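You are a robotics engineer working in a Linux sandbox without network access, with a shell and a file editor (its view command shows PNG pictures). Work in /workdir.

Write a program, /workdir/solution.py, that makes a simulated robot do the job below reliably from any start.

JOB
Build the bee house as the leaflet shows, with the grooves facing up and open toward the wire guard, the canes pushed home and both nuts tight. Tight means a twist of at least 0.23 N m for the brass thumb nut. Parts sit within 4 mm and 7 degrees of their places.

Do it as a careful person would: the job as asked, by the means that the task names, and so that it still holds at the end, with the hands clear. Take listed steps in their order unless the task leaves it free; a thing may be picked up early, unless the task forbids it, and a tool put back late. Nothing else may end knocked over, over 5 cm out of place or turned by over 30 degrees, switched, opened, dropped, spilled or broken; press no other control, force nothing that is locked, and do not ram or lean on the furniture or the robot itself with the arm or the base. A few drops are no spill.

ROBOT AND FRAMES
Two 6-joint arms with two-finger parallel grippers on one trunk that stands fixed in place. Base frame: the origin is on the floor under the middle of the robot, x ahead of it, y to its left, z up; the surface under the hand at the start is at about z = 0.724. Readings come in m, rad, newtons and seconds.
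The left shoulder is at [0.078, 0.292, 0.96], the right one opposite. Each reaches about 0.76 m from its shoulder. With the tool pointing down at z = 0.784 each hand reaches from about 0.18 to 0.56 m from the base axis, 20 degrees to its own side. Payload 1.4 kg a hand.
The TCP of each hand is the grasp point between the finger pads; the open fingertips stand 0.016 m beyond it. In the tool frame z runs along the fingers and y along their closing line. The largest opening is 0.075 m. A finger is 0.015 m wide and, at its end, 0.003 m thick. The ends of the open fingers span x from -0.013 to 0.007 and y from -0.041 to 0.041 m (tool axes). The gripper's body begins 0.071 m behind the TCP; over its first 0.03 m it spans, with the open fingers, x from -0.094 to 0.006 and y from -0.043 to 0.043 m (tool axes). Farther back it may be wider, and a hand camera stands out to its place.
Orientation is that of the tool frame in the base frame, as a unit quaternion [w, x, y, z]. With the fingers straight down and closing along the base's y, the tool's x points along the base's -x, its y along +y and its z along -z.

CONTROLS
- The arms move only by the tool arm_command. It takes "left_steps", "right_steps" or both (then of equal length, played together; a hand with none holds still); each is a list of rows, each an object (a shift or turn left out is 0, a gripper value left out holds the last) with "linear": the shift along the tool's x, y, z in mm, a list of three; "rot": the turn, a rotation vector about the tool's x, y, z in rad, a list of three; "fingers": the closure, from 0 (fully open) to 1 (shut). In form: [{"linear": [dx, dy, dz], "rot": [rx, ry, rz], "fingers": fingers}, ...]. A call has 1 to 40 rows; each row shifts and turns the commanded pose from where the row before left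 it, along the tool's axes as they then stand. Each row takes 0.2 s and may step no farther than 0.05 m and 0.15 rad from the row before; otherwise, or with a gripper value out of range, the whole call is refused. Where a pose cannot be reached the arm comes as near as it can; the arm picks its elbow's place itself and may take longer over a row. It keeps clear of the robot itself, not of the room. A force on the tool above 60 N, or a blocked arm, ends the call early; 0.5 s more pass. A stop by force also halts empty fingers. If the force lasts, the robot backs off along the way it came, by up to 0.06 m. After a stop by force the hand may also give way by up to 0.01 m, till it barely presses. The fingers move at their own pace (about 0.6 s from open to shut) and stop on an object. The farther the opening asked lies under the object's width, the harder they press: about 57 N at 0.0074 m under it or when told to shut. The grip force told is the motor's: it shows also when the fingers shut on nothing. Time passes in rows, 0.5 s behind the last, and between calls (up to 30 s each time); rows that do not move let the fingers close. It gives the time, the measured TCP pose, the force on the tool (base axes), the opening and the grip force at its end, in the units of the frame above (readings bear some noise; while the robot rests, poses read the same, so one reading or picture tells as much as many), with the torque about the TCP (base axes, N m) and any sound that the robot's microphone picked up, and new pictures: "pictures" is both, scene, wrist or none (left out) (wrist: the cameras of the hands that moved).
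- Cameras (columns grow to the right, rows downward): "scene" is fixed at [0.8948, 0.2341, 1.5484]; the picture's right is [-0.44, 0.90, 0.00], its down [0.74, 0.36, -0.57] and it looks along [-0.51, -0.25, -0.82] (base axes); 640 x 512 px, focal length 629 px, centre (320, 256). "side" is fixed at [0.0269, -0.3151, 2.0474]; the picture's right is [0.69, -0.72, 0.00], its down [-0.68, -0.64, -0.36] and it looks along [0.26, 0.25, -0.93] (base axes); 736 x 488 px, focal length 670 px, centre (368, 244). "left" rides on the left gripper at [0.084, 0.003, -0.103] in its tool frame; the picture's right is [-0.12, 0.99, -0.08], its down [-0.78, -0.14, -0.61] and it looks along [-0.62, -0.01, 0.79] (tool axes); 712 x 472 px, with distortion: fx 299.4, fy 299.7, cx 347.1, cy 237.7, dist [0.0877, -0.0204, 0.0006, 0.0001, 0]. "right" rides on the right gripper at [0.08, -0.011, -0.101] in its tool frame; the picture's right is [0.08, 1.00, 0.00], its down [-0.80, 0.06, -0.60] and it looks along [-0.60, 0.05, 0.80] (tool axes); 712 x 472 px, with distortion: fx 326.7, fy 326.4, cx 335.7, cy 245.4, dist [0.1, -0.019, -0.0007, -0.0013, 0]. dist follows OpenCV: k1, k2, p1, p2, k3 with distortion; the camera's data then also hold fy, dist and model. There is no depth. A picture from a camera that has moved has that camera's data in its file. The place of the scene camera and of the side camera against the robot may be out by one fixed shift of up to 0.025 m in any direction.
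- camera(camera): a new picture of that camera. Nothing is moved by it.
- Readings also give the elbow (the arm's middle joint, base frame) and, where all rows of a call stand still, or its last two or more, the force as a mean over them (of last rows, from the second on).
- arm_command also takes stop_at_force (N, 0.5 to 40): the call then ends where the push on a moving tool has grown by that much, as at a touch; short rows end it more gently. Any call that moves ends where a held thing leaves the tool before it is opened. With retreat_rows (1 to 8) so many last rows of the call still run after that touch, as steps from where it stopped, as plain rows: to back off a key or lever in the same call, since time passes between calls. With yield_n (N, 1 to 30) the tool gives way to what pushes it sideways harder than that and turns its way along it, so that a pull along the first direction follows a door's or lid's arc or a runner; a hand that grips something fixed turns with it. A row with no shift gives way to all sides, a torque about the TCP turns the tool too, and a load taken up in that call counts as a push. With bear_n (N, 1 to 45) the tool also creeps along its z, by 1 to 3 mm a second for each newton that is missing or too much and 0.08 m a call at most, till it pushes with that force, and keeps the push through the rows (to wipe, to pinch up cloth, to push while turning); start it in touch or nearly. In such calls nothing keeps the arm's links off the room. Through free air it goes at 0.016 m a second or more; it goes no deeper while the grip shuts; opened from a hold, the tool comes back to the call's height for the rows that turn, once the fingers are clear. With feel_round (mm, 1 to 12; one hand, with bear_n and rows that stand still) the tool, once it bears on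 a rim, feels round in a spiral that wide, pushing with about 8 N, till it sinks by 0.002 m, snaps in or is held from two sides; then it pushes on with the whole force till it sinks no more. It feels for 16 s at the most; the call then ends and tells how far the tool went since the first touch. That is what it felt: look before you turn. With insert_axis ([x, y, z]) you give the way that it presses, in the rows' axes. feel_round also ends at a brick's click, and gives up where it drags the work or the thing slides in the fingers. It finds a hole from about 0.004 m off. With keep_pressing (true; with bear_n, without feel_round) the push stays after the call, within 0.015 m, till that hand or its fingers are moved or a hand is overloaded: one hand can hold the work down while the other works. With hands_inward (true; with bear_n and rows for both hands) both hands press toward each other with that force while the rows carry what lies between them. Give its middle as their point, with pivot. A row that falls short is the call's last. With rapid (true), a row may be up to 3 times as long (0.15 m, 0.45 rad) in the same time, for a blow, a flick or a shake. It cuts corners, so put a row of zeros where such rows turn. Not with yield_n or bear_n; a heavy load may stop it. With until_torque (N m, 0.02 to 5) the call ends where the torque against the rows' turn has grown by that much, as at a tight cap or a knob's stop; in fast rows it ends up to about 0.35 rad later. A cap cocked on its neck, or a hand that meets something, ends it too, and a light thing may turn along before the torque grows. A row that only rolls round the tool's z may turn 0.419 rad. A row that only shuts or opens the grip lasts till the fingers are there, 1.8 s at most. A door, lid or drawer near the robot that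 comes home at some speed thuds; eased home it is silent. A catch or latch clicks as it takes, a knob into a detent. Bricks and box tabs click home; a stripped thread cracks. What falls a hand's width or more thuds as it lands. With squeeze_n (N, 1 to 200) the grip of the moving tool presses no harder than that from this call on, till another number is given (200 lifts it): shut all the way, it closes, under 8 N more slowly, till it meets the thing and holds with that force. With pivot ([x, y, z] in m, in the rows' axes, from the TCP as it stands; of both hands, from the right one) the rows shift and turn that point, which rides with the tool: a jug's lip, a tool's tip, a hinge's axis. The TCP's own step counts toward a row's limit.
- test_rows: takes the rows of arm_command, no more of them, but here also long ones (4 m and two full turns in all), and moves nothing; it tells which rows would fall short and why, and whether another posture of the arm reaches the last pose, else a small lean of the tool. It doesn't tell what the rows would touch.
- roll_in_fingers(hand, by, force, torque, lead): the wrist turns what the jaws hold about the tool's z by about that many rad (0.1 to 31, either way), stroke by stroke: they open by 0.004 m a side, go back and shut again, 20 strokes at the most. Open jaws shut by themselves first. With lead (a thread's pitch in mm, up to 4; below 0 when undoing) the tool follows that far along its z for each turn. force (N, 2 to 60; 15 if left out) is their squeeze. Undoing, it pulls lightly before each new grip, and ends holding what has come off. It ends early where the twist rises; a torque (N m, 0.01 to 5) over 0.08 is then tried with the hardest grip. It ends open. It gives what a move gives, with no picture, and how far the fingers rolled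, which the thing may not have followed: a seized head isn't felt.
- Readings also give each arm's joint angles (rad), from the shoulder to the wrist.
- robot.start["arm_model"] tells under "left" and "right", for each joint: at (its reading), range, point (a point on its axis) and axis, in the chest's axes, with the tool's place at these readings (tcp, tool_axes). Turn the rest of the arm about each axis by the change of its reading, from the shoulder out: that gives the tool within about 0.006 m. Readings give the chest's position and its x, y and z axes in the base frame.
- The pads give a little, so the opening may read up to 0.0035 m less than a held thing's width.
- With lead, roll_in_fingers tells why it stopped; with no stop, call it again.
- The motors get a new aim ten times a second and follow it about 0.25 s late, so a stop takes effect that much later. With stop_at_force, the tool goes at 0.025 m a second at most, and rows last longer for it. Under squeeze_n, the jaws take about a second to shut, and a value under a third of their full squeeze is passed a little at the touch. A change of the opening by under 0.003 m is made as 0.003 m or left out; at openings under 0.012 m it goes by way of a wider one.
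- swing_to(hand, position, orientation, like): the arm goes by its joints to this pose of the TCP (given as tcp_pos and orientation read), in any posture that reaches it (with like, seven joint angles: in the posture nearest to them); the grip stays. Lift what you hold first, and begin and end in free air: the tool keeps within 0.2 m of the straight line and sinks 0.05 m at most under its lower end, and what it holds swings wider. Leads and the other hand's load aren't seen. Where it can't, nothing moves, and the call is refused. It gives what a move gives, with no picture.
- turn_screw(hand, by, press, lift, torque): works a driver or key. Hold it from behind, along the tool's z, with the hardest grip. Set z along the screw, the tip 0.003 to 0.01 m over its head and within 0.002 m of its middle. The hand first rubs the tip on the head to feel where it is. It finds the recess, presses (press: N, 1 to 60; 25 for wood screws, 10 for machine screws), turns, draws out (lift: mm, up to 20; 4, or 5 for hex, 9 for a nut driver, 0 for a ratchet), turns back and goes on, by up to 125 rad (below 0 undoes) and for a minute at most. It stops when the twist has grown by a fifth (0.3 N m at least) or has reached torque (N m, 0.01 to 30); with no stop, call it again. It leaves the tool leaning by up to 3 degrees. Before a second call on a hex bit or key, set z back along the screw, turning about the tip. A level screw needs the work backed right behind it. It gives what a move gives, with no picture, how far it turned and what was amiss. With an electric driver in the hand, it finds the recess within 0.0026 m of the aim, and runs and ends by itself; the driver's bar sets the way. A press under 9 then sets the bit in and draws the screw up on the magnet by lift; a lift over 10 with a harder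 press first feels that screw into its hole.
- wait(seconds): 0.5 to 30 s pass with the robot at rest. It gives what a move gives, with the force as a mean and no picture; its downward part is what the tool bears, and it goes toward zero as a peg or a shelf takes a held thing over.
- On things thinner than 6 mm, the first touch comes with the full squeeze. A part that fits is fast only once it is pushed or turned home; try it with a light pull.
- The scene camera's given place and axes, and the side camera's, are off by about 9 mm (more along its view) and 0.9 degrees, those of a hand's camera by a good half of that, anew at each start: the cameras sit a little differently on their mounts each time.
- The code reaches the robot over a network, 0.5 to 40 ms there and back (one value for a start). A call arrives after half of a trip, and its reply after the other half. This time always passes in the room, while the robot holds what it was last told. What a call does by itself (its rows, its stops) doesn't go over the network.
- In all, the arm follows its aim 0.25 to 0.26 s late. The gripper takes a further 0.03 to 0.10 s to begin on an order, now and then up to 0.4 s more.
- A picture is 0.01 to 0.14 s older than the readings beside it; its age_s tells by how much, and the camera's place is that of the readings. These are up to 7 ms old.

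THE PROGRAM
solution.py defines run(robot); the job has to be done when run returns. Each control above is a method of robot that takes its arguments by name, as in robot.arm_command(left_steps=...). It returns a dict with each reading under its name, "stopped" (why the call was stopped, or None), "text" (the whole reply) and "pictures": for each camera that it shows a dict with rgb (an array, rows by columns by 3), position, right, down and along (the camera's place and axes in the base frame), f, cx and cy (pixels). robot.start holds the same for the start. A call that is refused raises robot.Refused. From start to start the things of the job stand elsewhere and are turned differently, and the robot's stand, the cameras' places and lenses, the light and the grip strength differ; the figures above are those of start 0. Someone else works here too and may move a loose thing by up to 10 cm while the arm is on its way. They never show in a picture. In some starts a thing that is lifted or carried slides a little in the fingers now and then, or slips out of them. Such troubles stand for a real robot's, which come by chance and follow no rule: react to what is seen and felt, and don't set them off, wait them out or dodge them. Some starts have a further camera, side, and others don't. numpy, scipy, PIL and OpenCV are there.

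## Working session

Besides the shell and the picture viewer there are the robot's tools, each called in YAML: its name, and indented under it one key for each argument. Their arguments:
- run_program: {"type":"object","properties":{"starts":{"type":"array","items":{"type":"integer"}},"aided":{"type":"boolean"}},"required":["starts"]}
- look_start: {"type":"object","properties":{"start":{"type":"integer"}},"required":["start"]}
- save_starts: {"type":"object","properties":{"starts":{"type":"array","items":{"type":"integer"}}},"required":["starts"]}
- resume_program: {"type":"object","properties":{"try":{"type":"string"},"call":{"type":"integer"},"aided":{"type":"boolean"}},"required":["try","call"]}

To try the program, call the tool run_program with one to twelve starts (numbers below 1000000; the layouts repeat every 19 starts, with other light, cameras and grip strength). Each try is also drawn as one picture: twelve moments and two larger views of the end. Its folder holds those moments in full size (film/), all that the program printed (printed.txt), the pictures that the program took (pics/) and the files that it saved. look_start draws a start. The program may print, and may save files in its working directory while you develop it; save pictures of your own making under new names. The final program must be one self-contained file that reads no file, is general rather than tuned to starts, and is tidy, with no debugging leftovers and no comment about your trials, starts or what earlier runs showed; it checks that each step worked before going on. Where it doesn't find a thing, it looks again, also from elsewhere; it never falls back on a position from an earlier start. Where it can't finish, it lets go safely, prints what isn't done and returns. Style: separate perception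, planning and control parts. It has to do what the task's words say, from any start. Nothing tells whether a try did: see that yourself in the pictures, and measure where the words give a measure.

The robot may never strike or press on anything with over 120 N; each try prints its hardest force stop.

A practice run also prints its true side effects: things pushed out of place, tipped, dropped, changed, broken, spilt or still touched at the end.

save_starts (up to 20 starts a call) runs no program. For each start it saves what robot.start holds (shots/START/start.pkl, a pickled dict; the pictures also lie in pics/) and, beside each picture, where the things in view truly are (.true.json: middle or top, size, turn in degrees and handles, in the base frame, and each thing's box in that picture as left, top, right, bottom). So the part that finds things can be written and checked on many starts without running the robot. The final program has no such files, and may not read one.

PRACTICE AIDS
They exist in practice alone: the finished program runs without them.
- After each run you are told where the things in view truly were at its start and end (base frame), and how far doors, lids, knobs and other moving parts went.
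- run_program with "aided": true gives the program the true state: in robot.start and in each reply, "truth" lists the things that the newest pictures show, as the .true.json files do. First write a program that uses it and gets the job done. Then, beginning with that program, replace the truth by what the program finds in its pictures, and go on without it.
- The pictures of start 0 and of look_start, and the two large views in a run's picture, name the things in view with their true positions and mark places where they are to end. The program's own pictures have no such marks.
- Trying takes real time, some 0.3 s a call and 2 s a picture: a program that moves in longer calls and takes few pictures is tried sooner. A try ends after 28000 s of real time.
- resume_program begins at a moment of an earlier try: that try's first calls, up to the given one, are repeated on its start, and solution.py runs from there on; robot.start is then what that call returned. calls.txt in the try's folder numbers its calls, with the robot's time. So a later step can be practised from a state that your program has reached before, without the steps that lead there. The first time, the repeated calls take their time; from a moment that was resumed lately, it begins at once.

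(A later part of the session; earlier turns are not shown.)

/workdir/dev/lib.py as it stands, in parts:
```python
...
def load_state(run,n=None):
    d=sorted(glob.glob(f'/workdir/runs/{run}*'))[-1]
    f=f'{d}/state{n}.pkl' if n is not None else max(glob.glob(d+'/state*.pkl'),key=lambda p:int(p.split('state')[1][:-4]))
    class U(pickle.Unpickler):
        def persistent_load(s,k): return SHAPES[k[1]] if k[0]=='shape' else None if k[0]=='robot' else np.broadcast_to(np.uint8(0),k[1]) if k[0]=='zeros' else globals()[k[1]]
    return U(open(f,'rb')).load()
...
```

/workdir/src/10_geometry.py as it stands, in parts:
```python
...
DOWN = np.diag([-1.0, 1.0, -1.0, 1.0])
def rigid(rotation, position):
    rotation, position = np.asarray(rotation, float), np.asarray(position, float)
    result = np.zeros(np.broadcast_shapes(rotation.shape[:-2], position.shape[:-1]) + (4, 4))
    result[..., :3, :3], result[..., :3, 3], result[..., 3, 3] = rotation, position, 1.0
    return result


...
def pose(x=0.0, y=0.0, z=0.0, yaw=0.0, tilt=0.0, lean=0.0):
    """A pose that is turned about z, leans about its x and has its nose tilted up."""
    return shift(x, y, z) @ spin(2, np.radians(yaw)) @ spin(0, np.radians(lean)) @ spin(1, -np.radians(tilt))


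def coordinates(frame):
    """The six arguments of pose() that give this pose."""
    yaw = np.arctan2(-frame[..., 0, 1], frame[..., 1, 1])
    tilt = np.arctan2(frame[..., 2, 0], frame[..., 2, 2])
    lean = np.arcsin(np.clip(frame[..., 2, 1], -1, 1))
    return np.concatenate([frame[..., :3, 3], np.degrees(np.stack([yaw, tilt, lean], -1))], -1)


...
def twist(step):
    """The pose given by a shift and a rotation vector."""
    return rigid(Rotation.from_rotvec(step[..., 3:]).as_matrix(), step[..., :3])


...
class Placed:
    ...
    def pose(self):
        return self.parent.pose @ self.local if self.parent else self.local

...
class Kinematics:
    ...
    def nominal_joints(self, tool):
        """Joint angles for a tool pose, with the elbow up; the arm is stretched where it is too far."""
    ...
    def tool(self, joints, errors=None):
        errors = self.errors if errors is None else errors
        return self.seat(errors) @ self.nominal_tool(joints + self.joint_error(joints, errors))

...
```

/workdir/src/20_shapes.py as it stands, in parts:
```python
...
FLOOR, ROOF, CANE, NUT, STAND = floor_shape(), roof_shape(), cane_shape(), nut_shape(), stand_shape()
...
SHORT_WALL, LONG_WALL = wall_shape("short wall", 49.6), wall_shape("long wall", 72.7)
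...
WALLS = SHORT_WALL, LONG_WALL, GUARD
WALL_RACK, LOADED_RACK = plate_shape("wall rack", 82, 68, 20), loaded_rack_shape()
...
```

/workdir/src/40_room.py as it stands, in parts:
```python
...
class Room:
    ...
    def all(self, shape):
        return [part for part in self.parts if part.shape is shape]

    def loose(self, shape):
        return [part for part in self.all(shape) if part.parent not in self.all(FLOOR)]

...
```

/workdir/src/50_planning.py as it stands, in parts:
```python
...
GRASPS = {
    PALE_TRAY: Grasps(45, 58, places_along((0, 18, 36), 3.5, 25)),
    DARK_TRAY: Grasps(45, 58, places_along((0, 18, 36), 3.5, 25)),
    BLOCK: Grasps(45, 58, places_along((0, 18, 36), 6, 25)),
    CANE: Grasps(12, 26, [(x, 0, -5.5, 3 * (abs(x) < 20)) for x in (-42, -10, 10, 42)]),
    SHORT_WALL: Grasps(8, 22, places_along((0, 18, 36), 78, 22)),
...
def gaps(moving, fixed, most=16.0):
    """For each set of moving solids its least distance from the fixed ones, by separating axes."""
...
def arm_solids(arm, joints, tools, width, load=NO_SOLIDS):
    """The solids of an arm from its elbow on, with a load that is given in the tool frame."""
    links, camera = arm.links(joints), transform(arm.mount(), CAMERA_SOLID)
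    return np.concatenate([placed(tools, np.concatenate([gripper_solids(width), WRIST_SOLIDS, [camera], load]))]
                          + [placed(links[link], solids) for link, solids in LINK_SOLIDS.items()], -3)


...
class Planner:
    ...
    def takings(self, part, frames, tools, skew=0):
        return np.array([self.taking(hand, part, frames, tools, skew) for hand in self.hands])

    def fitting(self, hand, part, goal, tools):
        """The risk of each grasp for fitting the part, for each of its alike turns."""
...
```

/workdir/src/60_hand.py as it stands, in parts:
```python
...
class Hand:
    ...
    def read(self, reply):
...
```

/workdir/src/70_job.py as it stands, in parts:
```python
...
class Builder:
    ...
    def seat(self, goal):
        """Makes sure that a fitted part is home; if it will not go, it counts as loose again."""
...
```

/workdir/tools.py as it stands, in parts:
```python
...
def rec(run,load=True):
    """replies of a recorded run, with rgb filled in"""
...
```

```bash
cd /workdir && sed -n 298,347p src/50_planning.py; ./tr 067_start169 | grep -v "worth\|trim" | tail -60 | cut -c1-220
```

```text
    def obstacles(self, *left_out):
        table = corners((100, -900, 600), (1200, 900, self.room.table - 5))
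        return np.concatenate([solids_of(self.room.parts, *left_out), self.room.clutter, BODY_SOLIDS, [table]])

    def inland(self, points):
        """How far points lie within the ground on which the parts were found, which is surely table."""
        return -(points[..., :2] @ self.ground[:, :2].T + self.ground[:, 2]).max(-1)

    def taking(self, hand, part, frames, tools, skew=0):
        """The risk of each grasp for the part lying at each of these poses."""
        grips = frames[..., None, :, :] @ tools
        opening, obstacles = opening_for(part.shape, skew), self.obstacles(part)
        result = risks(hand.arm, grips, opening, obstacles)
        free = np.isfinite(result)
        result[free] = np.maximum(result[free], risks(hand.arm, shift(z=40) @ grips[free], opening, obstacles))
        return result + 8 * sum(norm(transform(tools - failed, (-20, 0, -30))) < 15 for failed in part.failed_grasps)

    def takings(self, part, frames, tools, skew=0):
        return np.array([self.taking(hand, part, frames, tools, skew) for hand in self.hands])

    def fitting(self, hand, part, goal, tools):
        """The risk of each grasp for fitting the part, for each of its alike turns."""
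        floor, = self.room.all(FLOOR)
        distances = np.array([goal.clear, (goal.clear + goal.slack) / 2, goal.slack, goal.slack / 2, 0])
        frames = floor.pose @ goal.at(distances)[:, None] @ alike_turns(goal.shape)
        width = GRASPS[goal.shape].width + (0 if goal.shape in WALLS else 7)
        risk = risks(hand.arm, frames[:, :, None] @ tools, width, self.obstacles(part))
        result = np.maximum(risk[:2].max(0), (risk[0] + risk[2]) * 0.7) + np.minimum(risk[3:], 3).mean(0) * 0.4
        return np.where((goal.shape is NUT) & (tools[:, 2, 2] > -0.992), np.inf, result)

    def free_spots(self, part, faces=(0,), count=90):
        """Some poses at which a part can rest on the table, well apart from the others."""
        x, y, yaw = self.chance.uniform((200, -420, 0), (560, 420, 360), (4000, 3)).T
        rests = np.array(part.shape.rests)[np.resize(faces, len(x))]
        frames = pose(x, y, self.room.table - part.shape.bounds[0, 2], yaw) @ rests
        solids = placed(frames, part.shape.solids[:1])
        free = (self.inland(solids).min((1, 2)) > -12) & (self.inland(frames[:, :3, 3]) > 20) & (part.shape not in WALLS)
        free[free] = gaps(solids[free], self.obstacles(part)[:-1]) > 11
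        order = np.argsort(np.abs(y[free]) * self.chance.random(free.sum()) ** 2)
        return frames[free][order[:count]]

    def free_slots(self):
        rack, = self.room.all(WALL_RACK)
        taken = np.array([wall.local[1, 3] for wall in self.room.parts if wall.parent is rack])
        return np.array([rack.pose @ pose(0, y, RACK_BOTTOM, yaw) for y in RACK_SLOTS for yaw in (0, 180)
                         if (np.abs(taken - y) > 10).all()])

    def stopovers(self, part, goal):
        """Resting places for a change of grasp, the cost of each grasp there, and the cost from there to the goal."""
        grasps, spots = GRASPS[part.shape], self.free_spots(part)
242    width 44.50
243    dragged [4.0 -1.7 -1.4] [0.00 0.00 0.00] [-13.6 2.5 -0.00]
244    dragged [3.7 -0.30 0.10] [-2.3 0.43 0.00] [-8.8 1.5 -0.00]
245    dragged [5.5 -1.0 -0.80] [-3.8 0.68 0.00] [-6.7 1.5 -0.00]
246    dragged [4.2 -0.50 -0.80] [-4.9 0.93 0.00] [1.4 -0.80 0.00]
249     look l [-0.24 -0.03 -0.35] *flor:0.91/307 roof:0.86/342 cack:0.87/117 cack:0.83/106 wird:0.68/160
249    floor [373.2 -19.9 726.7 0.15 -0.02 0.03]
249 PLAN short wall right 2.34 [448.4 -184.8 171.7] [3.1 180.0 20.0]
251     look r [1.4 -1.2 0.33] *shll:0.81/105 wird:0.85/135 loll:0.80/100 shll:0.78/92 shll:0.79/84
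252    at grip [0.78 0.70 0.08]
253    width 7.00
255     look r [1.3 -1.0 0.41] *shll:0.79/113 *flor:0.86/75 roof:0.86/357 cack:0.86/95 loll:0.82/131
255    hover [-0.59 -1.7 -0.61 0.47 -0.47 -0.40] grasp [-3.6 -0.19 93.8 -0.36 20.5 0.35]
256     look r [-0.42 0.58 0.80] *shll:0.72/112 *flor:0.81/71 cack:0.85/124 cack:0.89/117 roof:0.85/297
256    before [-3.3 -1.7 -1.1 0.32 0.17 -0.72]
258     look r [0.51 -0.64 0.42] *shll:0.84/84 *flor:0.81/64 cack:0.78/117 cack:0.86/113 roof:0.84/249
258    fed 0 -0.47 [-0.90 -0.21 0.00] [0.90 0.40 -0.30]
259    release 6.50 5.86 [-0.86 0.10 0.00] [0.60 0.20 -0.90]
261     look r [0.49 0.05 0.93] *flor:0.85/42 *shll:0.83/97 cack:0.88/139 cack:0.84/128 roof:0.84/304
261    placed 0.83 [-0.19 -0.06 0.51 -0.10 -0.01 -0.08]
261 PLAN short wall right 2.52 [431.7 -295.1 171.6] [1.6 180.0 10.0]
262     look r [0.16 -0.24 -0.35] *shll:0.72/118 wird:0.71/101 shll:0.78/114 loll:0.87/89 wack:0.80/43
263    at grip [0.53 1.3 -0.46]
264    width 7.00
266     look r [0.55 -0.37 0.47] *shll:0.75/113 *flor:0.89/96 wird:0.68/192 roof:0.89/295 loll:0.80/140
266    hover [-1.1 -0.48 -0.05 0.09 -0.27 -0.43] grasp [-2.1 -0.41 95.0 -0.60 9.8 0.64]
267     look r [-0.65 0.45 0.38] *shll:0.69/114 *flor:0.89/163 wird:0.68/191 cack:0.90/113 shll:0.82/106
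267    before [-0.20 -0.56 -0.09 0.39 0.13 -0.19]
269     look r [-0.15 -0.46 0.29] *shll:0.80/78 *flor:0.87/121 cack:0.90/111 shll:0.75/106 loll:0.76/145
269    fed 0 1.69 [-0.55 -0.54 0.00] [1.5 -0.40 -0.90]
270    release 6.50 6.61 [-0.68 -0.39 0.00] [1.3 0.20 0.00]
272     look r [-0.27 0.56 0.42] *flor:0.86/84 *shll:0.77/105 cack:0.88/134 wird:0.70/191 shll:0.79/106
272    placed 0.77 [-0.05 -0.02 -0.07 0.01 -0.13 -0.03]
272 PLAN short wall left inf [439.9 -239.2 171.8] [-31.5 -0.00 -30.0]
272 SETBACK the short wall is out of reach
272 PLAN short wall left inf [439.9 -239.2 171.8] [-31.5 -0.00 -30.0]
272 SETBACK the short wall is out of reach
272 PLAN short wall left inf [439.9 -239.2 171.8] [-31.5 -0.00 -30.0]
272 SETBACK the short wall is out of reach
272 PLAN short wall left inf [439.9 -239.2 171.8] [-31.5 -0.00 -30.0]
272 SETBACK the short wall is out of reach
272 PLAN short wall left inf [439.9 -239.2 171.8] [-31.5 -0.00 -30.0]
272 SETBACK the short wall is out of reach
272 PLAN short wall left inf [439.9 -239.2 171.8] [-31.5 -0.00 -30.0]
272 SETBACK the short wall is out of reach
272 PLAN short wall left inf [439.9 -239.2 171.8] [-31.5 -0.00 -30.0]
272 SETBACK the short wall is out of reach
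272 PLAN short wall left inf [439.9 -239.2 171.8] [-31.5 -0.00 -30.0]
272 SETBACK the short wall is out of reach
272 Traceback Traceback (most recent call last):
  File "solution.py", line 2395, in main
    builder.build()
    ~~~~~~~~~~~~~^^
  File "solution.py", line 2371, in build
    self.persist(self.advance, goals)
    ~~~~~~~~~~~~^^^^^^^^^^^^^^^^^^^^^
  File "solution.py", line 2364, in persist
    raise Setback(setback) from None
<run_path>.Setback: the short wall is out of reach
```

```bash
cd /workdir && cat py; cat > tmp/a169.py <<'E'
exec(open('dev/lib.py').read())
b=load_state('067_start169',272)
P=b.planner
goals=[g for g in b.steps if g][0]
print([ (g.shape.name,g.seat[:3,3]) for g in goals])
part,=b.room.loose(SHORT_WALL)
G=GRASPS[SHORT_WALL]
first=P.takings(part,part.pose,G.tools)
final=np.array([P.fitting(h,part,goals[0],G.tools).min(0) for h in b.hands])
print(first.min(1),final.min(1))
for i in range(len(G.tools)):
    if np.isfinite(first[:,i]).any() or np.isfinite(final[:,i]).any(): print(coordinates(G.tools[i]@DOWN),first[:,i],final[:,i])
for p in b.room.parts: print(p.shape.name,coordinates(p.pose),p.parent.shape.name if p.parent else None)
E
./py tmp/a169.py
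```

```text
#!/bin/bash
cd /workdir; PYTHONPATH=/workdir:/workdir/tmp:$PYTHONPATH exec python3 "$@"
[('short wall', array([ 0., 69., 12.]))]
[inf inf] [1.79 1.98]
[-36.   0.  94.  -0.   0.   0.] [inf inf] [3.32  inf]
[-37.56   0.    94.71  -0.    10.     0.  ] [inf inf] [2.99 3.5 ]
[-39.08   0.    94.92  -0.    20.     0.  ] [inf inf] [2.93 3.04]
[-40.5    0.    94.61  -0.    30.     0.  ] [inf inf] [2.93 2.97]
[-41.79   0.    93.79  -0.    40.     0.  ] [inf inf] [15.41 17.18]
[-40.5    0.    95.86 180.   -30.     0.  ] [inf inf] [ inf 9.46]
[-36.   0.  94. 180.   0.   0.] [inf inf] [5.09  inf]
[-34.44  -0.    94.71 180.    10.     0.  ] [inf inf] [1.95  inf]
[-32.92  -0.    94.92 180.    20.     0.  ] [inf inf] [1.79 2.65]
[-31.5   -0.    94.61 180.    30.     0.  ] [inf inf] [1.82 2.  ]
[-30.21  -0.    93.79 180.    40.     0.  ] [inf inf] [1.92 1.98]
[-29.11  -0.    92.5  180.    50.     0.  ] [inf inf] [2.04 2.06]
[-18.   0.  94.  -0.   0.   0.] [inf inf] [3.19  inf]
[-19.56   0.    94.71  -0.    10.     0.  ] [inf inf] [2.71 3.56]
[-21.08   0.    94.92  -0.    20.     0.  ] [inf inf] [2.65 2.82]
[-22.5    0.    94.61  -0.    30.     0.  ] [inf inf] [2.67 2.73]
[-23.79   0.    93.79  -0.    40.     0.  ] [inf inf] [2.7  2.72]
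[-24.89   0.    92.5   -0.    50.     0.  ] [inf inf] [2.76 2.77]
[-18.   0.  94. 180.   0.   0.] [inf inf] [3.53  inf]
[-16.44  -0.    94.71 180.    10.     0.  ] [inf inf] [2.17  inf]
[-14.92  -0.    94.92 180.    20.     0.  ] [inf inf] [2.07 2.53]
[-13.5   -0.    94.61 180.    30.     0.  ] [inf inf] [2.12 2.24]
[-12.21  -0.    93.79 180.    40.     0.  ] [inf inf] [2.16 2.2 ]
[-11.11  -0.    92.5  180.    50.     0.  ] [inf inf] [2.27 2.29]
[ 0.  0. 94. -0.  0.  0.] [inf inf] [3.21  inf]
[-1.56  0.   94.71 -0.   10.    0.  ] [inf inf] [2.44 4.06]
[-3.08  0.   94.92 -0.   20.    0.  ] [inf inf] [2.36 2.62]
[-4.5   0.   94.61 -0.   30.    0.  ] [inf inf] [2.37 2.45]
[-5.79  0.   93.79 -0.   40.    0.  ] [inf inf] [2.42 2.46]
[-6.89  0.   92.5  -0.   50.    0.  ] [inf inf] [2.54 2.55]
[  0.   0.  94. 180.   0.   0.] [inf inf] [3.21  inf]
[  1.56  -0.    94.71 180.    10.     0.  ] [inf inf] [2.44 4.06]
[  3.08  -0.    94.92 180.    20.     0.  ] [inf inf] [2.36 2.62]
[  4.5   -0.    94.61 180.    30.     0.  ] [inf inf] [2.37 2.45]
[  5.79  -0.    93.79 180.    40.     0.  ] [inf inf] [2.42 2.46]
[  6.89  -0.    92.5  180.    50.     0.  ] [inf inf] [2.54 2.55]
[18.  0. 94. -0.  0.  0.] [inf inf] [3.53  inf]
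[16.44  0.   94.71 -0.   10.    0.  ] [inf inf] [2.17  inf]
[14.92  0.   94.92 -0.   20.    0.  ] [inf inf] [2.07 2.53]
[13.5   0.   94.61 -0.   30.    0.  ] [inf inf] [2.12 2.24]
[12.21  0.   93.79 -0.   40.    0.  ] [inf inf] [2.16 2.2 ]
[11.11  0.   92.5  -0.   50.    0.  ] [inf inf] [2.27 2.29]
[ 18.   0.  94. 180.   0.   0.] [inf inf] [3.19  inf]
[ 19.56  -0.    94.71 180.    10.     0.  ] [inf inf] [2.71 3.56]
[ 21.08  -0.    94.92 180.    20.     0.  ] [inf inf] [2.65 2.82]
[ 22.5   -0.    94.61 180.    30.     0.  ] [inf inf] [2.67 2.73]
[ 23.79  -0.    93.79 180.    40.     0.  ] [inf inf] [2.7  2.72]
[ 24.89  -0.    92.5  180.    50.     0.  ] [inf inf] [2.76 2.77]
[ 40.5    0.    95.86  -0.   -30.     0.  ] [inf inf] [ inf 9.46]
[36.  0. 94. -0.  0.  0.] [inf inf] [5.09  inf]
[34.44  0.   94.71 -0.   10.    0.  ] [inf inf] [1.95  inf]
[32.92  0.   94.92 -0.   20.    0.  ] [inf inf] [1.79 2.65]
[31.5   0.   94.61 -0.   30.    0.  ] [inf inf] [1.82 2.  ]
[30.21  0.   93.79 -0.   40.    0.  ] [inf inf] [1.92 1.98]
[29.11  0.   92.5  -0.   50.    0.  ] [inf inf] [2.04 2.06]
[ 36.   0.  94. 180.   0.   0.] [inf inf] [3.32  inf]
[ 37.56  -0.    94.71 180.    10.     0.  ] [inf inf] [2.99 3.5 ]
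[ 39.08  -0.    94.92 180.    20.     0.  ] [inf inf] [2.93 3.04]
[ 40.5   -0.    94.61 180.    30.     0.  ] [inf inf] [2.93 2.97]
[ 41.79  -0.    93.79 180.    40.     0.  ] [inf inf] [15.41 17.18]
floor [372.69 -19.35 726.79   0.04   0.01  -0.03] None
wall rack [ 439.73 -239.1   726.16  171.73   -0.17    0.16] None
leaflet stand [ 380.07 -475.89  727.16   -8.27   -0.01    0.03] None
roof [482.95 151.11 726.9   78.2    0.1   -0.06] None
pale tray [372.66  15.19 753.04   1.4    0.17   0.32] floor
pale tray [372.67  15.24 769.09  -0.06   0.06  -0.16] floor
pale tray [372.12  14.97 784.8   -0.17   0.33  -0.22] floor
cane block [373.05 -53.73 801.09   1.65  -0.19   0.36] floor
cane block [372.58  15.23 800.82  -1.11   0.1    0.07] floor
dark tray [372.85 -53.94 769.05   0.17  -0.05   0.04] floor
dark tray [372.16 -53.68 785.22   1.3   -0.32  -0.25] floor
dark tray [372.9  -53.59 752.82   0.25  -0.19   0.14] floor
cane [367.59  27.77 812.56  -0.22  -0.02  -0.03] floor
cane [367.     2.9  812.4   -0.29  -0.25  -0.04] floor
cane [368.32 -66.21 812.84  -0.01   1.4   -0.03] floor
cane [367.61 -42.29 812.72   1.43   1.77  -0.08] floor
nut [596.67 245.95 726.72  -0.     0.2    0.02] None
nut [391.85 381.76 726.86  -0.04   0.19   0.02] None
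short wall [372.89 -19.57 738.74   0.42  -0.05  -0.19] floor
long wall [ 443.22 -210.93  732.09  171.75   -0.07   -6.26] wall rack
short wall [ 439.93 -239.18  731.89  171.83    0.08    0.23] wall rack
wire guard [ 435.34 -266.47  732.65  171.62    0.05    0.03] wall rack
short wall [372.69 -88.36 738.76   0.05  -0.12  -0.06] floor
cane rack [518.47 312.84 727.12 171.73   0.     0.  ] None
```

```bash
cd /workdir && cat >> tmp/a169.py <<'E'
for n in sorted(int(f.split('state')[1][:-4]) for f in glob.glob('runs/067_start169*/state*.pkl')):
    c=load_state('067_start169',n)
    print(n,[ (p.shape.name[:5],coordinates(p.local)[[1,5]]) for p in c.room.parts if p.shape in WALLS and p.parent and p.parent.shape is WALL_RACK])
print(why(b,b.hands[1],part.pose@G.tools[43],22,part))
E
./py tmp/a169.py | tail -22; ./ov 067_start169 1 o0251_r o0262_r
```

```text
wire guard [ 435.34 -266.47  732.65  171.62    0.05    0.03] wall rack
short wall [372.69 -88.36 738.76   0.05  -0.12  -0.06] floor
cane rack [518.47 312.84 727.12 171.73   0.     0.  ] None
8 [('short', array([-56.,  -0.])), ('long ', array([-28.,  -0.])), ('short', array([ 0., -0.])), ('wire ', array([28., -0.])), ('short', array([56., -0.]))]
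20 [('short', array([-55.89,   0.03])), ('long ', array([-27.82,   0.38])), ('short', array([0.08, 0.32])), ('wire ', array([28.  ,  0.41])), ('short', array([56., -0.]))]
42 [('short', array([-55.89,   0.3 ])), ('long ', array([-27.69,   0.66])), ('short', array([0.08, 0.32])), ('wire ', array([28.  ,  0.34])), ('short', array([56., -0.]))]
54 [('short', array([-55.88,   0.28])), ('long ', array([-27.6 ,   0.81])), ('short', array([0.09, 0.64])), ('wire ', array([27.96,  0.68])), ('short', array([56., -0.]))]
76 [('short', array([-55.93,   0.36])), ('long ', array([-27.53,   1.09])), ('short', array([0.09, 0.64])), ('wire ', array([27.96,  0.68])), ('short', array([56., -0.]))]
97 [('short', array([-55.82,  -0.05])), ('long ', array([-27.49,   0.98])), ('short', array([0.09, 0.64])), ('wire ', array([27.96,  0.68])), ('short', array([55.93,  0.18]))]
99 [('short', array([-55.82,  -0.05])), ('long ', array([-27.49,   0.98])), ('short', array([0.09, 0.64])), ('wire ', array([27.96,  0.68])), ('short', array([55.93,  0.18]))]
138 [('short', array([-55.87,   0.18])), ('long ', array([-27.44,   0.64])), ('short', array([0.14, 0.59])), ('wire ', array([27.79,  0.46])), ('short', array([56.02,  0.05]))]
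152 [('short', array([-55.91,   0.23])), ('long ', array([-27.44,   0.65])), ('short', array([0.19, 0.52])), ('wire ', array([27.77,  0.58])), ('short', array([56.02,  0.05]))]
173 [('short', array([-55.93,   0.36])), ('long ', array([-27.36,  -2.85])), ('short', array([0.19, 0.52])), ('wire ', array([27.84,  0.7 ])), ('short', array([56.15,  0.26]))]
182 [('short', array([-55.95,  -0.22])), ('long ', array([-27.22,  -4.51])), ('short', array([0.19, 0.52])), ('wire ', array([27.93,  0.47])), ('short', array([56.15,  0.26]))]
196 [('short', array([-55.85,   0.17])), ('long ', array([-27.29,  -4.11])), ('short', array([ 0.15, -0.03])), ('wire ', array([27.96,  0.75])), ('short', array([56.15,  0.26]))]
209 [('short', array([-55.7 ,   0.17])), ('long ', array([-27.23,  -4.93])), ('short', array([ 0.16, -0.16])), ('wire ', array([27.9 ,  0.54])), ('short', array([56.15,  0.26]))]
223 [('short', array([-55.81,  -0.02])), ('long ', array([-27.31,  -5.04])), ('short', array([ 0.13, -0.14])), ('wire ', array([27.85,  0.31])), ('short', array([56.11, -0.13]))]
238 [('short', array([-55.81,  -0.02])), ('long ', array([-27.46,  -5.19])), ('short', array([ 0.14, -0.16])), ('wire ', array([27.82,  0.2 ])), ('short', array([56.1 , -0.34]))]
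249 [('short', array([-55.8 ,  -0.13])), ('long ', array([-27.51,  -5.24])), ('short', array([ 0.14, -0.16])), ('wire ', array([27.78,  0.48])), ('short', array([56.1 , -0.34]))]
261 [('long ', array([-28.08,  -6.1 ])), ('short', array([ 0.16, -0.2 ])), ('wire ', array([27.91,  0.21])), ('short', array([56.13, -0.05]))]
272 [('long ', array([-28.36,  -6.42])), ('short', array([0.07, 0.07])), ('wire ', array([27.74, -0.13]))]
gap -2.0 own 0 vs [ 442. -216.  777.] margin 0.63 q [0.18 0.56 1.72 0.68 1.68 0.3 ]
```

View /workdir/tmp/a.png

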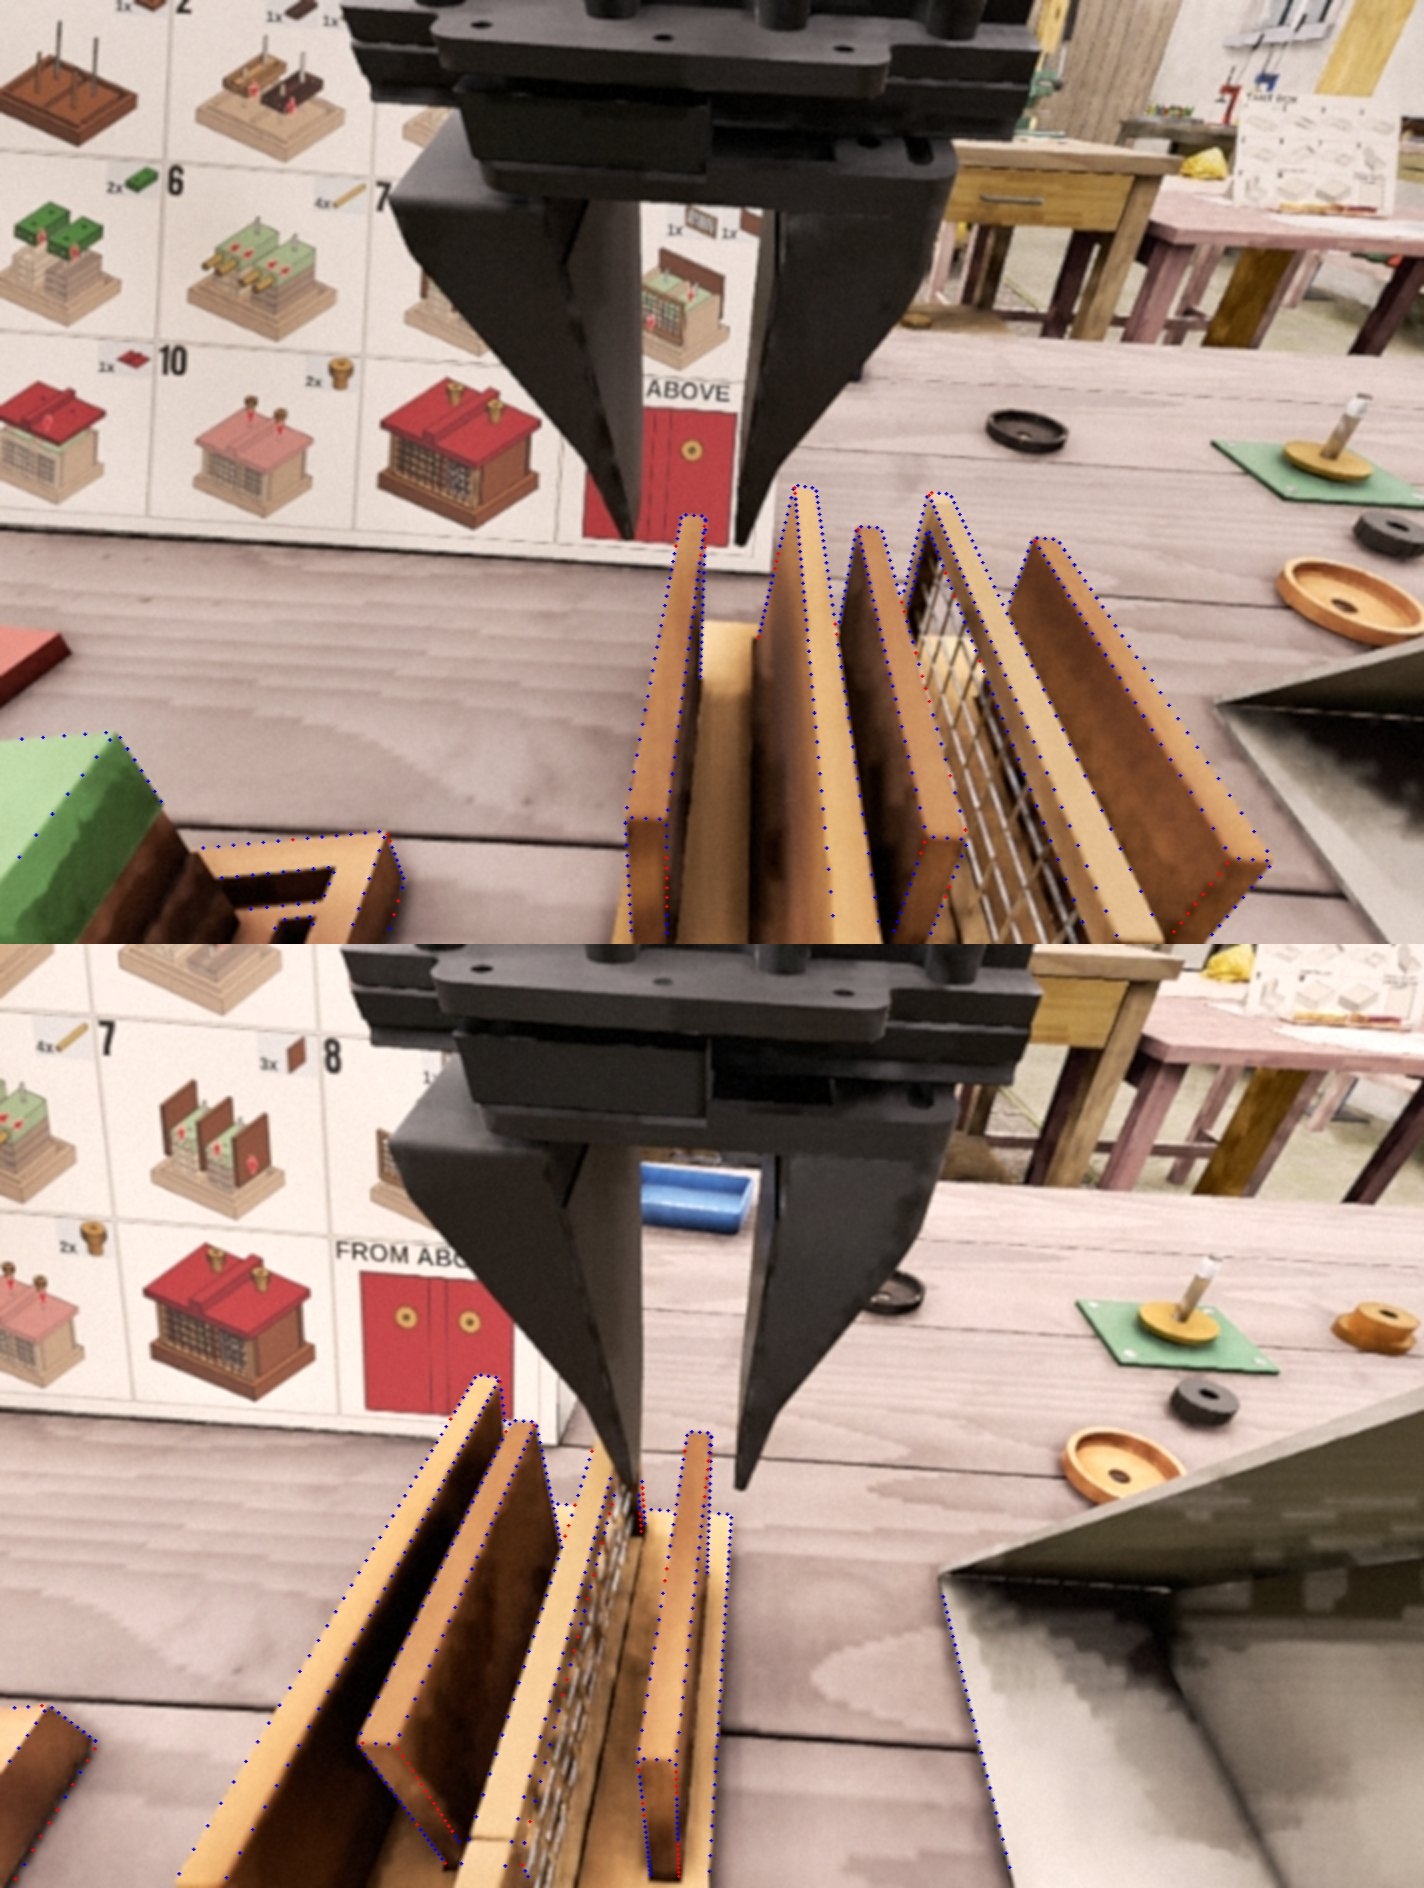

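```bash
cd /workdir && ./tr 067_start169 | grep -v "worth\|trim" | awk '$1>=150 && $1<=176' | cut -c1-170; echo; ./tr 067_start166 | grep -v "worth\|trim" | awk '$1>=144 && $1<=160' | cut -c1-170
```

```text
150    release -0.50 0.26 [0.18 0.97 0.00] [-0.40 0.00 -0.40]
152     look r [0.07 0.14 -0.01] *flor:0.90/152 *cack:0.90/110 paay:0.93/182 shll:0.89/76 loll:0.43/80
152    placed 0.90 [0.07 0.18 0.53 -0.08 -0.57 0.01]
152 PLAN cane block left inf [231.7 -301.2 -66.7] [-31.5 -0.00 -30.0]
152 slide pick inf 1.90 right -14 [238.6 -316.2 749.8 -80.7 10.0 -0.21]
153     look r [-1.4 0.35 0.67] *cack:0.92/149 lend:0.90/71 wack:0.79/40 shll:0.56/13
154    at grip [0.84 -1.3 0.39]
155    width 44.10
156     look r [-1.2 0.33 -0.19] *cack:0.91/138 wack:0.80/40 lend:0.88/62 shll:0.59/12
157     look r [0.09 -0.94 0.89] *cack:0.91/139 roof:0.76/175 flor:0.87/90 wird:0.66/103 wack:0.67/73
160     look r [-0.69 0.37 0.42] *cack:0.94/147 roof:0.76/180 flor:0.81/143 wird:0.65/99 wack:0.73/66
160 PLAN cane block left 0.71 [324.6 19.4 -37.6] [-4.5 -0.00 30.0]
162     look l [0.21 1.5 0.81] *cack:0.92/140 flor:0.83/191 roof:0.73/168 cack:0.67/68 wack:0.83/62
163    at grip [2.3 -1.3 -0.02]
164    width 44.10
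165     look l [-0.74 0.88 0.50] *cack:0.91/114 roof:0.73/160 flor:0.75/110 cack:0.72/59 wack:0.81/63
166     look l [1.3 0.10 0.10] *cack:0.84/114 *flor:0.88/139 paay:0.83/156 cack:0.85/113 shll:0.84/87
166    hover [0.65 -1.3 -0.12 0.20 0.28 -0.46] grasp [-6.9 0.18 21.3 -0.16 29.6 0.04]
168    fed 0 1.71 [-0.42 -0.49 0.00] [0.10 0.50 0.30]
170    fed 0 0.63 [0.19 -1.3 0.00] [3.4 -2.8 -0.60]
171    release -0.50 0.21 [0.88 0.75 0.00] [-1.0 -0.30 -0.20]
173     look l [0.07 -1.0 -0.30] *flor:0.88/97 *cack:0.90/130 cack:0.85/135 shll:0.84/83 roof:0.85/56
173    placed 0.90 [-0.73 -0.05 0.33 -0.42 0.04 -0.00]
173 clearing 0 0.05
173 clearing 0 0.02
173 floor path 1.07 [477.8 -55.1 -16.4 477.8 -55.1 -16.4 477.8 -55.1 -16.4 418.6 -29.4 -0.47] 12.71
173 stroke right [-39.1 -34.5 76.9 -0.00 20.0 0.00] 36
175     look r [0.46 -1.1 1.2] *flor:0.90/305 cack:0.86/123 loll:0.63/134 shll:0.79/123 cack:0.79/85
176    at grip [1.4 0.01 0.14]

145     look r [-0.50 1.0 -0.94] *flor:0.90/126 *cack:0.91/111 paay:0.88/186 roof:0.82/244 shll:0.85/72
145    placed 0.91 [-0.92 0.36 0.67 0.14 -0.46 -0.26]
145 PLAN cane block left 8.47 [253.9 329.0 8.7] [20.3 -0.00 -15.0]
146     look l [-1.7 -0.99 -0.41] *cack:0.95/133 cane:0.20/36 roof:0.87/123 nuut:0.76/56 nuut:0.81/50
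147    at grip [0.32 -1.0 1.0]
148    width 44.10
149     look l [-1.6 -1.2 -0.47] *cack:0.94/122 cane:0.19/36 cane:0.07/17 roof:0.84/145 nuut:0.78/58
150     look l [-1.0 -1.6 -0.72] *cack:0.94/122 cane:0.81/81 cane:0.85/75 roof:0.68/129 cane:0.81/83
153     look l [-0.91 -0.55 -1.3] *cack:0.95/134 roof:0.70/116 cane:0.83/83 cane:0.83/81 nuut:0.83/68
153 PLAN cane block left 0.39 [345.6 370.2 63.3] [-3.1 -0.00 20.0]
154     look l [-1.9 -0.72 -0.45] *cack:0.92/146 cane:0.79/85 nuut:0.78/69 roof:0.77/62 cane:0.72/84
155    at grip [0.01 1.2 0.17]
156    width 44.10
157     look l [-1.8 -1.4 -1.1] *cack:0.93/124 cane:0.75/86 nuut:0.80/70 roof:0.77/55 cane:0.70/85
159     look l [0.51 0.53 -0.15] *cack:0.90/124 *flor:0.88/127 roof:0.86/309 paay:0.83/127 cack:0.88/123
159    hover [1.7 0.05 -0.28 0.24 0.14 -0.39] grasp [-4.4 0.01 22.8 -0.17 19.8 0.33]
```

```bash
cd /workdir && cat > tmp/pathgap.py <<'E'
exec(open('dev/lib.py').read())
def path_gaps(run,state,first,last,targets,held=None):
    b=load_state(run,state)
    d=os.path.basename(sorted(glob.glob(f'/workdir/runs/{run}*'))[-1]);L=tools.rec(d,False)
    T=lambda r,s: rigid(Rotation.from_quat(r[s+'_orientation'],scalar_first=True).as_matrix(),1000*np.array(r[s+'_tcp_pos']))
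    tg=targets(b)
    for p in tg: print(p.shape.name,coordinates(p.pose))
    for h in b.hands:
        s=h.side;aim=T(L[0][2],s)
        for i,(n,kw,r) in enumerate(L[:last+1]):
            if s+'_steps' not in kw: continue
            A=[aim]
            for row in kw[s+'_steps']:
                for k in range(3): A.append(aim@twist(np.r_[row.get('linear',[0,0,0]),row.get('rot',[0,0,0])].astype(float)*(k+1)/3))
                aim=A[-1]
            if i>=first:
                q=h.arm.nominal_joints(np.array(A)); q=q+(h.arm.nominal_joints(T(r,s))-q[-1])
                S=arm_solids(h.arm,q,h.arm.tool(q),r[s+'_width']*1000)
                out=[]
                for p in tg:
                    g=np.array([gaps(S[:,[k]],p.solids,60.) for k in range(S.shape[1])]);k,j=np.unravel_index(g.argmin(),g.shape)
                    out.append(f'{g.min():.1f} solid {k} at {j}/{len(A)}')
                print(i,s,coordinates(h.arm.tool(q[-1])@DOWN),out)
if __name__=='__main__':
    path_gaps('067_start169',138,139,152,lambda b:b.room.all(LONG_WALL))
    path_gaps('067_start166',145,146,158,lambda b:b.room.all(NUT))
E
./py tmp/pathgap.py; ./ov 067_start166 0.5 o0150_l o0153_l o0154_l o0157_l
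```

```text
long wall [ 442.14 -212.01  734.28  171.32    0.29    0.73]
139 left [230.12 339.79 990.13   0.2    0.57   0.09] ['60.0 solid 0 at 0/61']
140 right [290.54 115.13 790.05 174.19  10.23   0.08] ['60.0 solid 0 at 0/121']
141 right [289.1  114.97 750.18 174.42  10.23   0.06] ['60.0 solid 0 at 0/19']
142 right [288.71 114.54 748.26 174.3   10.12  -0.04] ['60.0 solid 0 at 0/4']
143 right [290.59 115.33 785.12 174.28  10.03  -0.5 ] ['60.0 solid 0 at 0/16']
144 right [484.41 -93.07 894.81 -16.53   9.88   0.12] ['60.0 solid 0 at 0/121']
145 right [484.41 -93.07 894.71 -16.53   9.88   0.12] ['60.0 solid 0 at 0/4']
146 right [483.22 -93.01 877.42 -16.53   9.29   0.17] ['60.0 solid 0 at 0/13']
147 right [483.07 -91.65 867.77 -16.42   9.42   0.05] ['60.0 solid 0 at 0/16']
148 right [484.13 -93.45 847.19 -16.52   9.52   0.2 ] ['60.0 solid 0 at 0/13']
149 right [484.36 -93.93 838.41 -16.63   9.52   0.21] ['60.0 solid 0 at 0/16']
150 right [484.26 -92.31 823.39 -16.52   9.52   0.19] ['60.0 solid 0 at 0/13']
151 right [483.18 -92.3  822.27 -16.57   9.46  -0.28] ['60.0 solid 0 at 0/4']
152 right [484.98 -92.44 888.1  -16.74   9.39   0.31] ['60.0 solid 0 at 0/19']
nut [301.6  415.47 713.82   0.01  -0.02   0.11]
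nut [230.41 374.31 714.25   0.01  -0.05   0.1 ]
146 left [272.67 331.81 778.99   8.68 -15.44   0.32] ['47.6 solid 0 at 27/31', '29.2 solid 0 at 27/31']
147 left [275.31 331.76 737.69   9.4  -15.22   0.05] ['28.1 solid 1 at 15/19', '21.9 solid 0 at 9/19']
148 left [274.83 331.77 737.26   9.42 -15.47  -0.04] ['33.0 solid 2 at 0/4', '23.9 solid 0 at 0/4']
149 left [276.31 331.32 772.5    9.44 -15.27  -0.28] ['32.6 solid 2 at 0/16', '23.8 solid 0 at 0/16']
150 left [354.91 386.92 770.91  63.12 -15.54  -0.38] ['22.0 solid 0 at 26/40', '25.2 solid 0 at 0/40']
151 left [354.89 388.68 738.05  63.87 -15.33   0.25] ['19.8 solid 0 at 15/19', '60.0 solid 0 at 0/19']
152 left [354.51 388.59 736.92  63.85 -15.52   0.37] ['12.5 solid 0 at 0/4', '60.0 solid 0 at 0/4']
153 left [357.32 388.83 779.76  63.41 -14.83   0.16] ['10.6 solid 0 at 0/16', '60.0 solid 0 at 0/16']
154 left [344.73 366.48 780.33  63.13  20.01  -0.24] ['21.6 solid 0 at 13/31', '60.0 solid 0 at 0/31']
155 left [345.   368.47 738.06  63.    19.8    0.45] ['14.2 solid 0 at 15/19', '52.5 solid 3 at 15/19']
156 left [345.21 368.87 737.56  62.99  19.89   0.39] ['21.0 solid 0 at 0/4', '58.7 solid 3 at 0/4']
157 left [346.37 369.98 774.42  62.96  20.16   0.24] ['18.0 solid 0 at 0/16', '54.9 solid 3 at 0/16']
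158 right [ 170.4  -341.81  991.77    0.12   -0.01   -0.28] ['60.0 solid 0 at 0/52', '60.0 solid 0 at 0/52']
```

View /workdir/tmp/a.png

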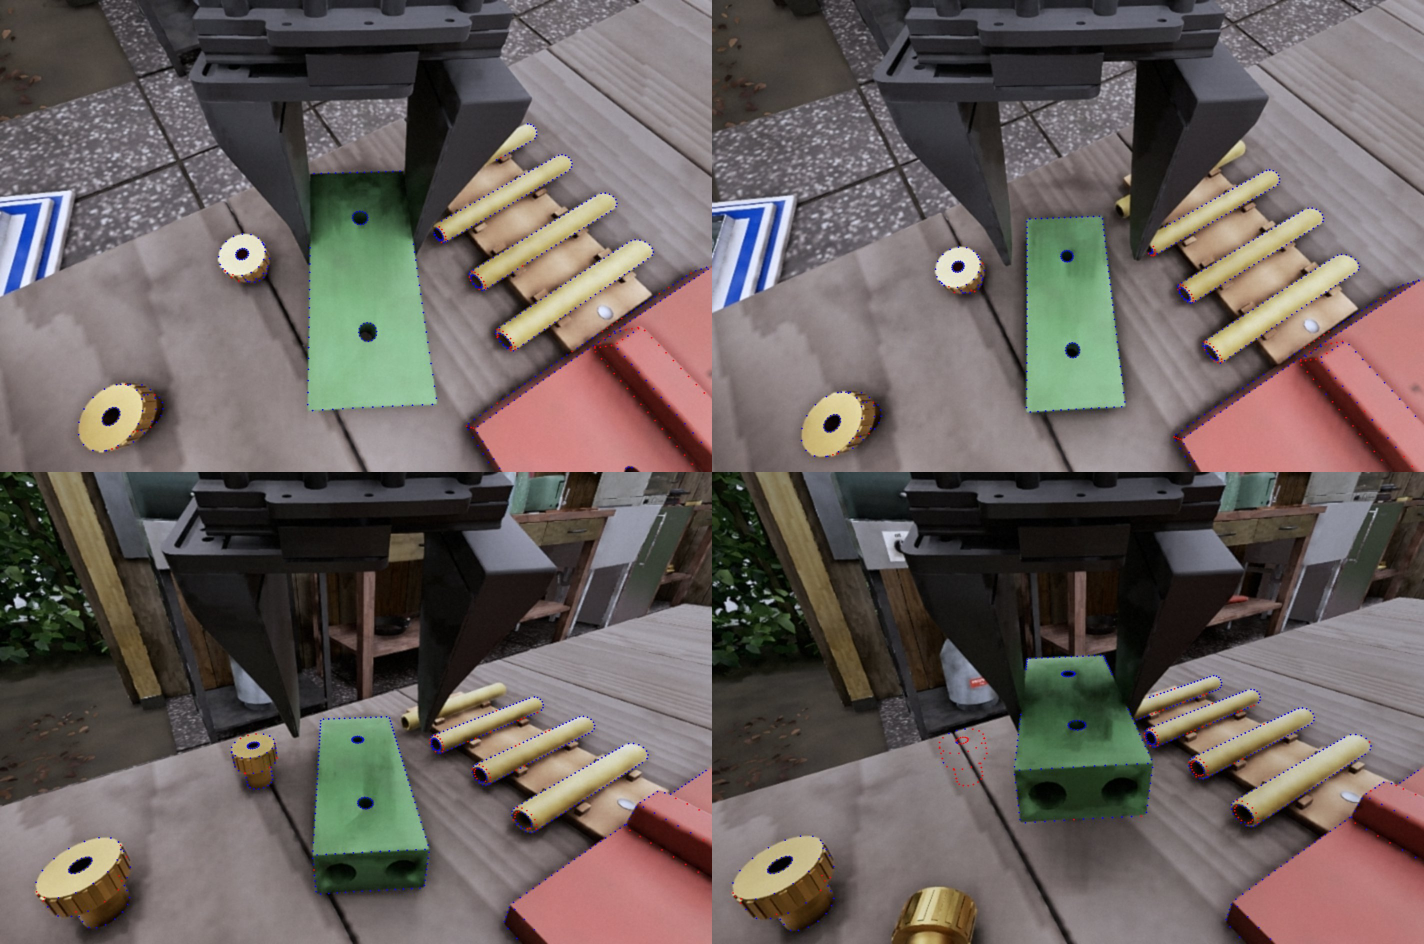

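```bash
cd /workdir && ./tr 067_start166 | grep -v "worth\|trim" | awk '$1>=325' | grep -v "look" | cut -c1-170 | head -60; sed -n '/^class Part/,/^def /p' src/20_shapes.py; grep -n "NUT\b\|ENDS\|rests" src/20_shapes.py
```

```text
325    before [-1.3 0.12 2.1 0.03 -0.02 0.08]
327    fed 1 1.56 [-0.85 -0.30 0.00] [0.20 -0.10 -1.0]
328    release -0.50 1.68 [-0.29 0.35 0.00] [0.00 -0.30 0.10]
331    placed 0.77 [-0.75 -0.43 0.49 -0.06 -0.18 0.19]
331 PLAN nut left 0.30 [302.3 416.4 -0.03] [0.00 60.0 0.00]
336 detect nut 0 []
337 detect nut 0 []
338 detect nut 0 []
339 detect nut 0 []
340 detect nut 0 []
341 detect nut 0 []
342 detect nut 0 []
343 detect nut 0 []
344 detect nut 0 []
345 detect nut 0 []
346 detect nut 0 []
347 detect nut 0 []
348 detect nut 0 []
349 detect nut 0 []
350 detect nut 0 []
351 detect nut 0 []
351 SETBACK no nut is to be seen
351 PLAN nut left 0.47 [302.3 416.4 -0.03] [0.00 120.0 0.00]
356 detect nut 0 []
357 detect nut 0 []
358    candidate 0.68 99.70 10.61 [260.8 317.2 725.7 -118.8 90.8 -1.5]
358    candidate 0.66 100.06 9.66 [260.8 317.2 725.7 61.0 -91.0 3.5]
358 detect fallen nut 10.61 [260.8 317.2 725.7 -118.8 90.8 -1.5] 714.76
358 SETBACK the nut has been moved
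358 SETBACK the nut cannot be set upright
358 SETBACK the nut cannot be set upright
358 SETBACK the nut cannot be set upright
358 SETBACK the nut cannot be set upright
358 SETBACK the nut cannot be set upright
358 SETBACK the nut cannot be set upright
358 Traceback Traceback (most recent call last):
  File "solution.py", line 2395, in main
    builder.build()
    ~~~~~~~~~~~~~^^
  File "solution.py", line 2371, in build
    self.persist(self.advance, goals)
    ~~~~~~~~~~~~^^^^^^^^^^^^^^^^^^^^^
  File "solution.py", line 2364, in persist
    raise Setback(setback) from None
<run_path>.Setback: the nut cannot be set upright
class Part(Placed):
    """A thing in the room, with its pose as last seen."""

    def __init__(self, shape, frame):
        super().__init__(frame)
        self.shape = shape
        self.direction_proof, self.failed_grasps = 0.0, []

    @property
    def solids(self):
        return transform(self.pose, self.shape.solids)

    @property
    def edges(self):
        edges = self.shape.edges.copy()
        edges["point"] = transform(self.pose, edges["point"])
        for name in ("tangent", "face", "other", "dark"):
            edges[name] = rotate(self.pose, edges[name])
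        return edges

    @property
    def planes(self):
        return self.shape.planes @ inverse(self.pose)

    @property
    def middle(self):
        return transform(self.pose, self.shape.bounds.mean(0))

    @property
    def face(self):
        """Which of its shape's resting poses the part is nearest to; 0 is upright."""
        return int(np.argmax([rest[2, :3] @ self.pose[2, :3] for rest in self.shape.rests]))

    def covers(self, points, margin=0.0):
        """Which points lie within the part's outline, seen along its z."""
        local, (low, high) = transform(inverse(self.pose), points)[..., :2], self.shape.bounds[:, :2]
        return ((local > low - margin) & (local < high + margin)).all(-1)

    def overlaps(self, others):
        spots = transform(self.pose, np.outer([-0.6, 0, 0.6], X * self.shape.bounds[1, 0]))
        return any(other.covers(spots, 5).any() for other in others)


def solids_of(things, *left_out):
8:ENDS = [1, 2]
37:        self.rests = [np.eye(4)]
93:        """Adds the poses in which the shape rests when it has fallen: on both its ends, then leaning so."""
96:            self.rests.append(shift(*-points.mean(0)[:2], -points[:, 2].min()) @ turn)
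225:FLOOR, ROOF, CANE, NUT, STAND = floor_shape(), roof_shape(), cane_shape(), nut_shape(), stand_shape()
285:        return int(np.argmax([rest[2, :3] @ self.pose[2, :3] for rest in self.shape.rests]))
```

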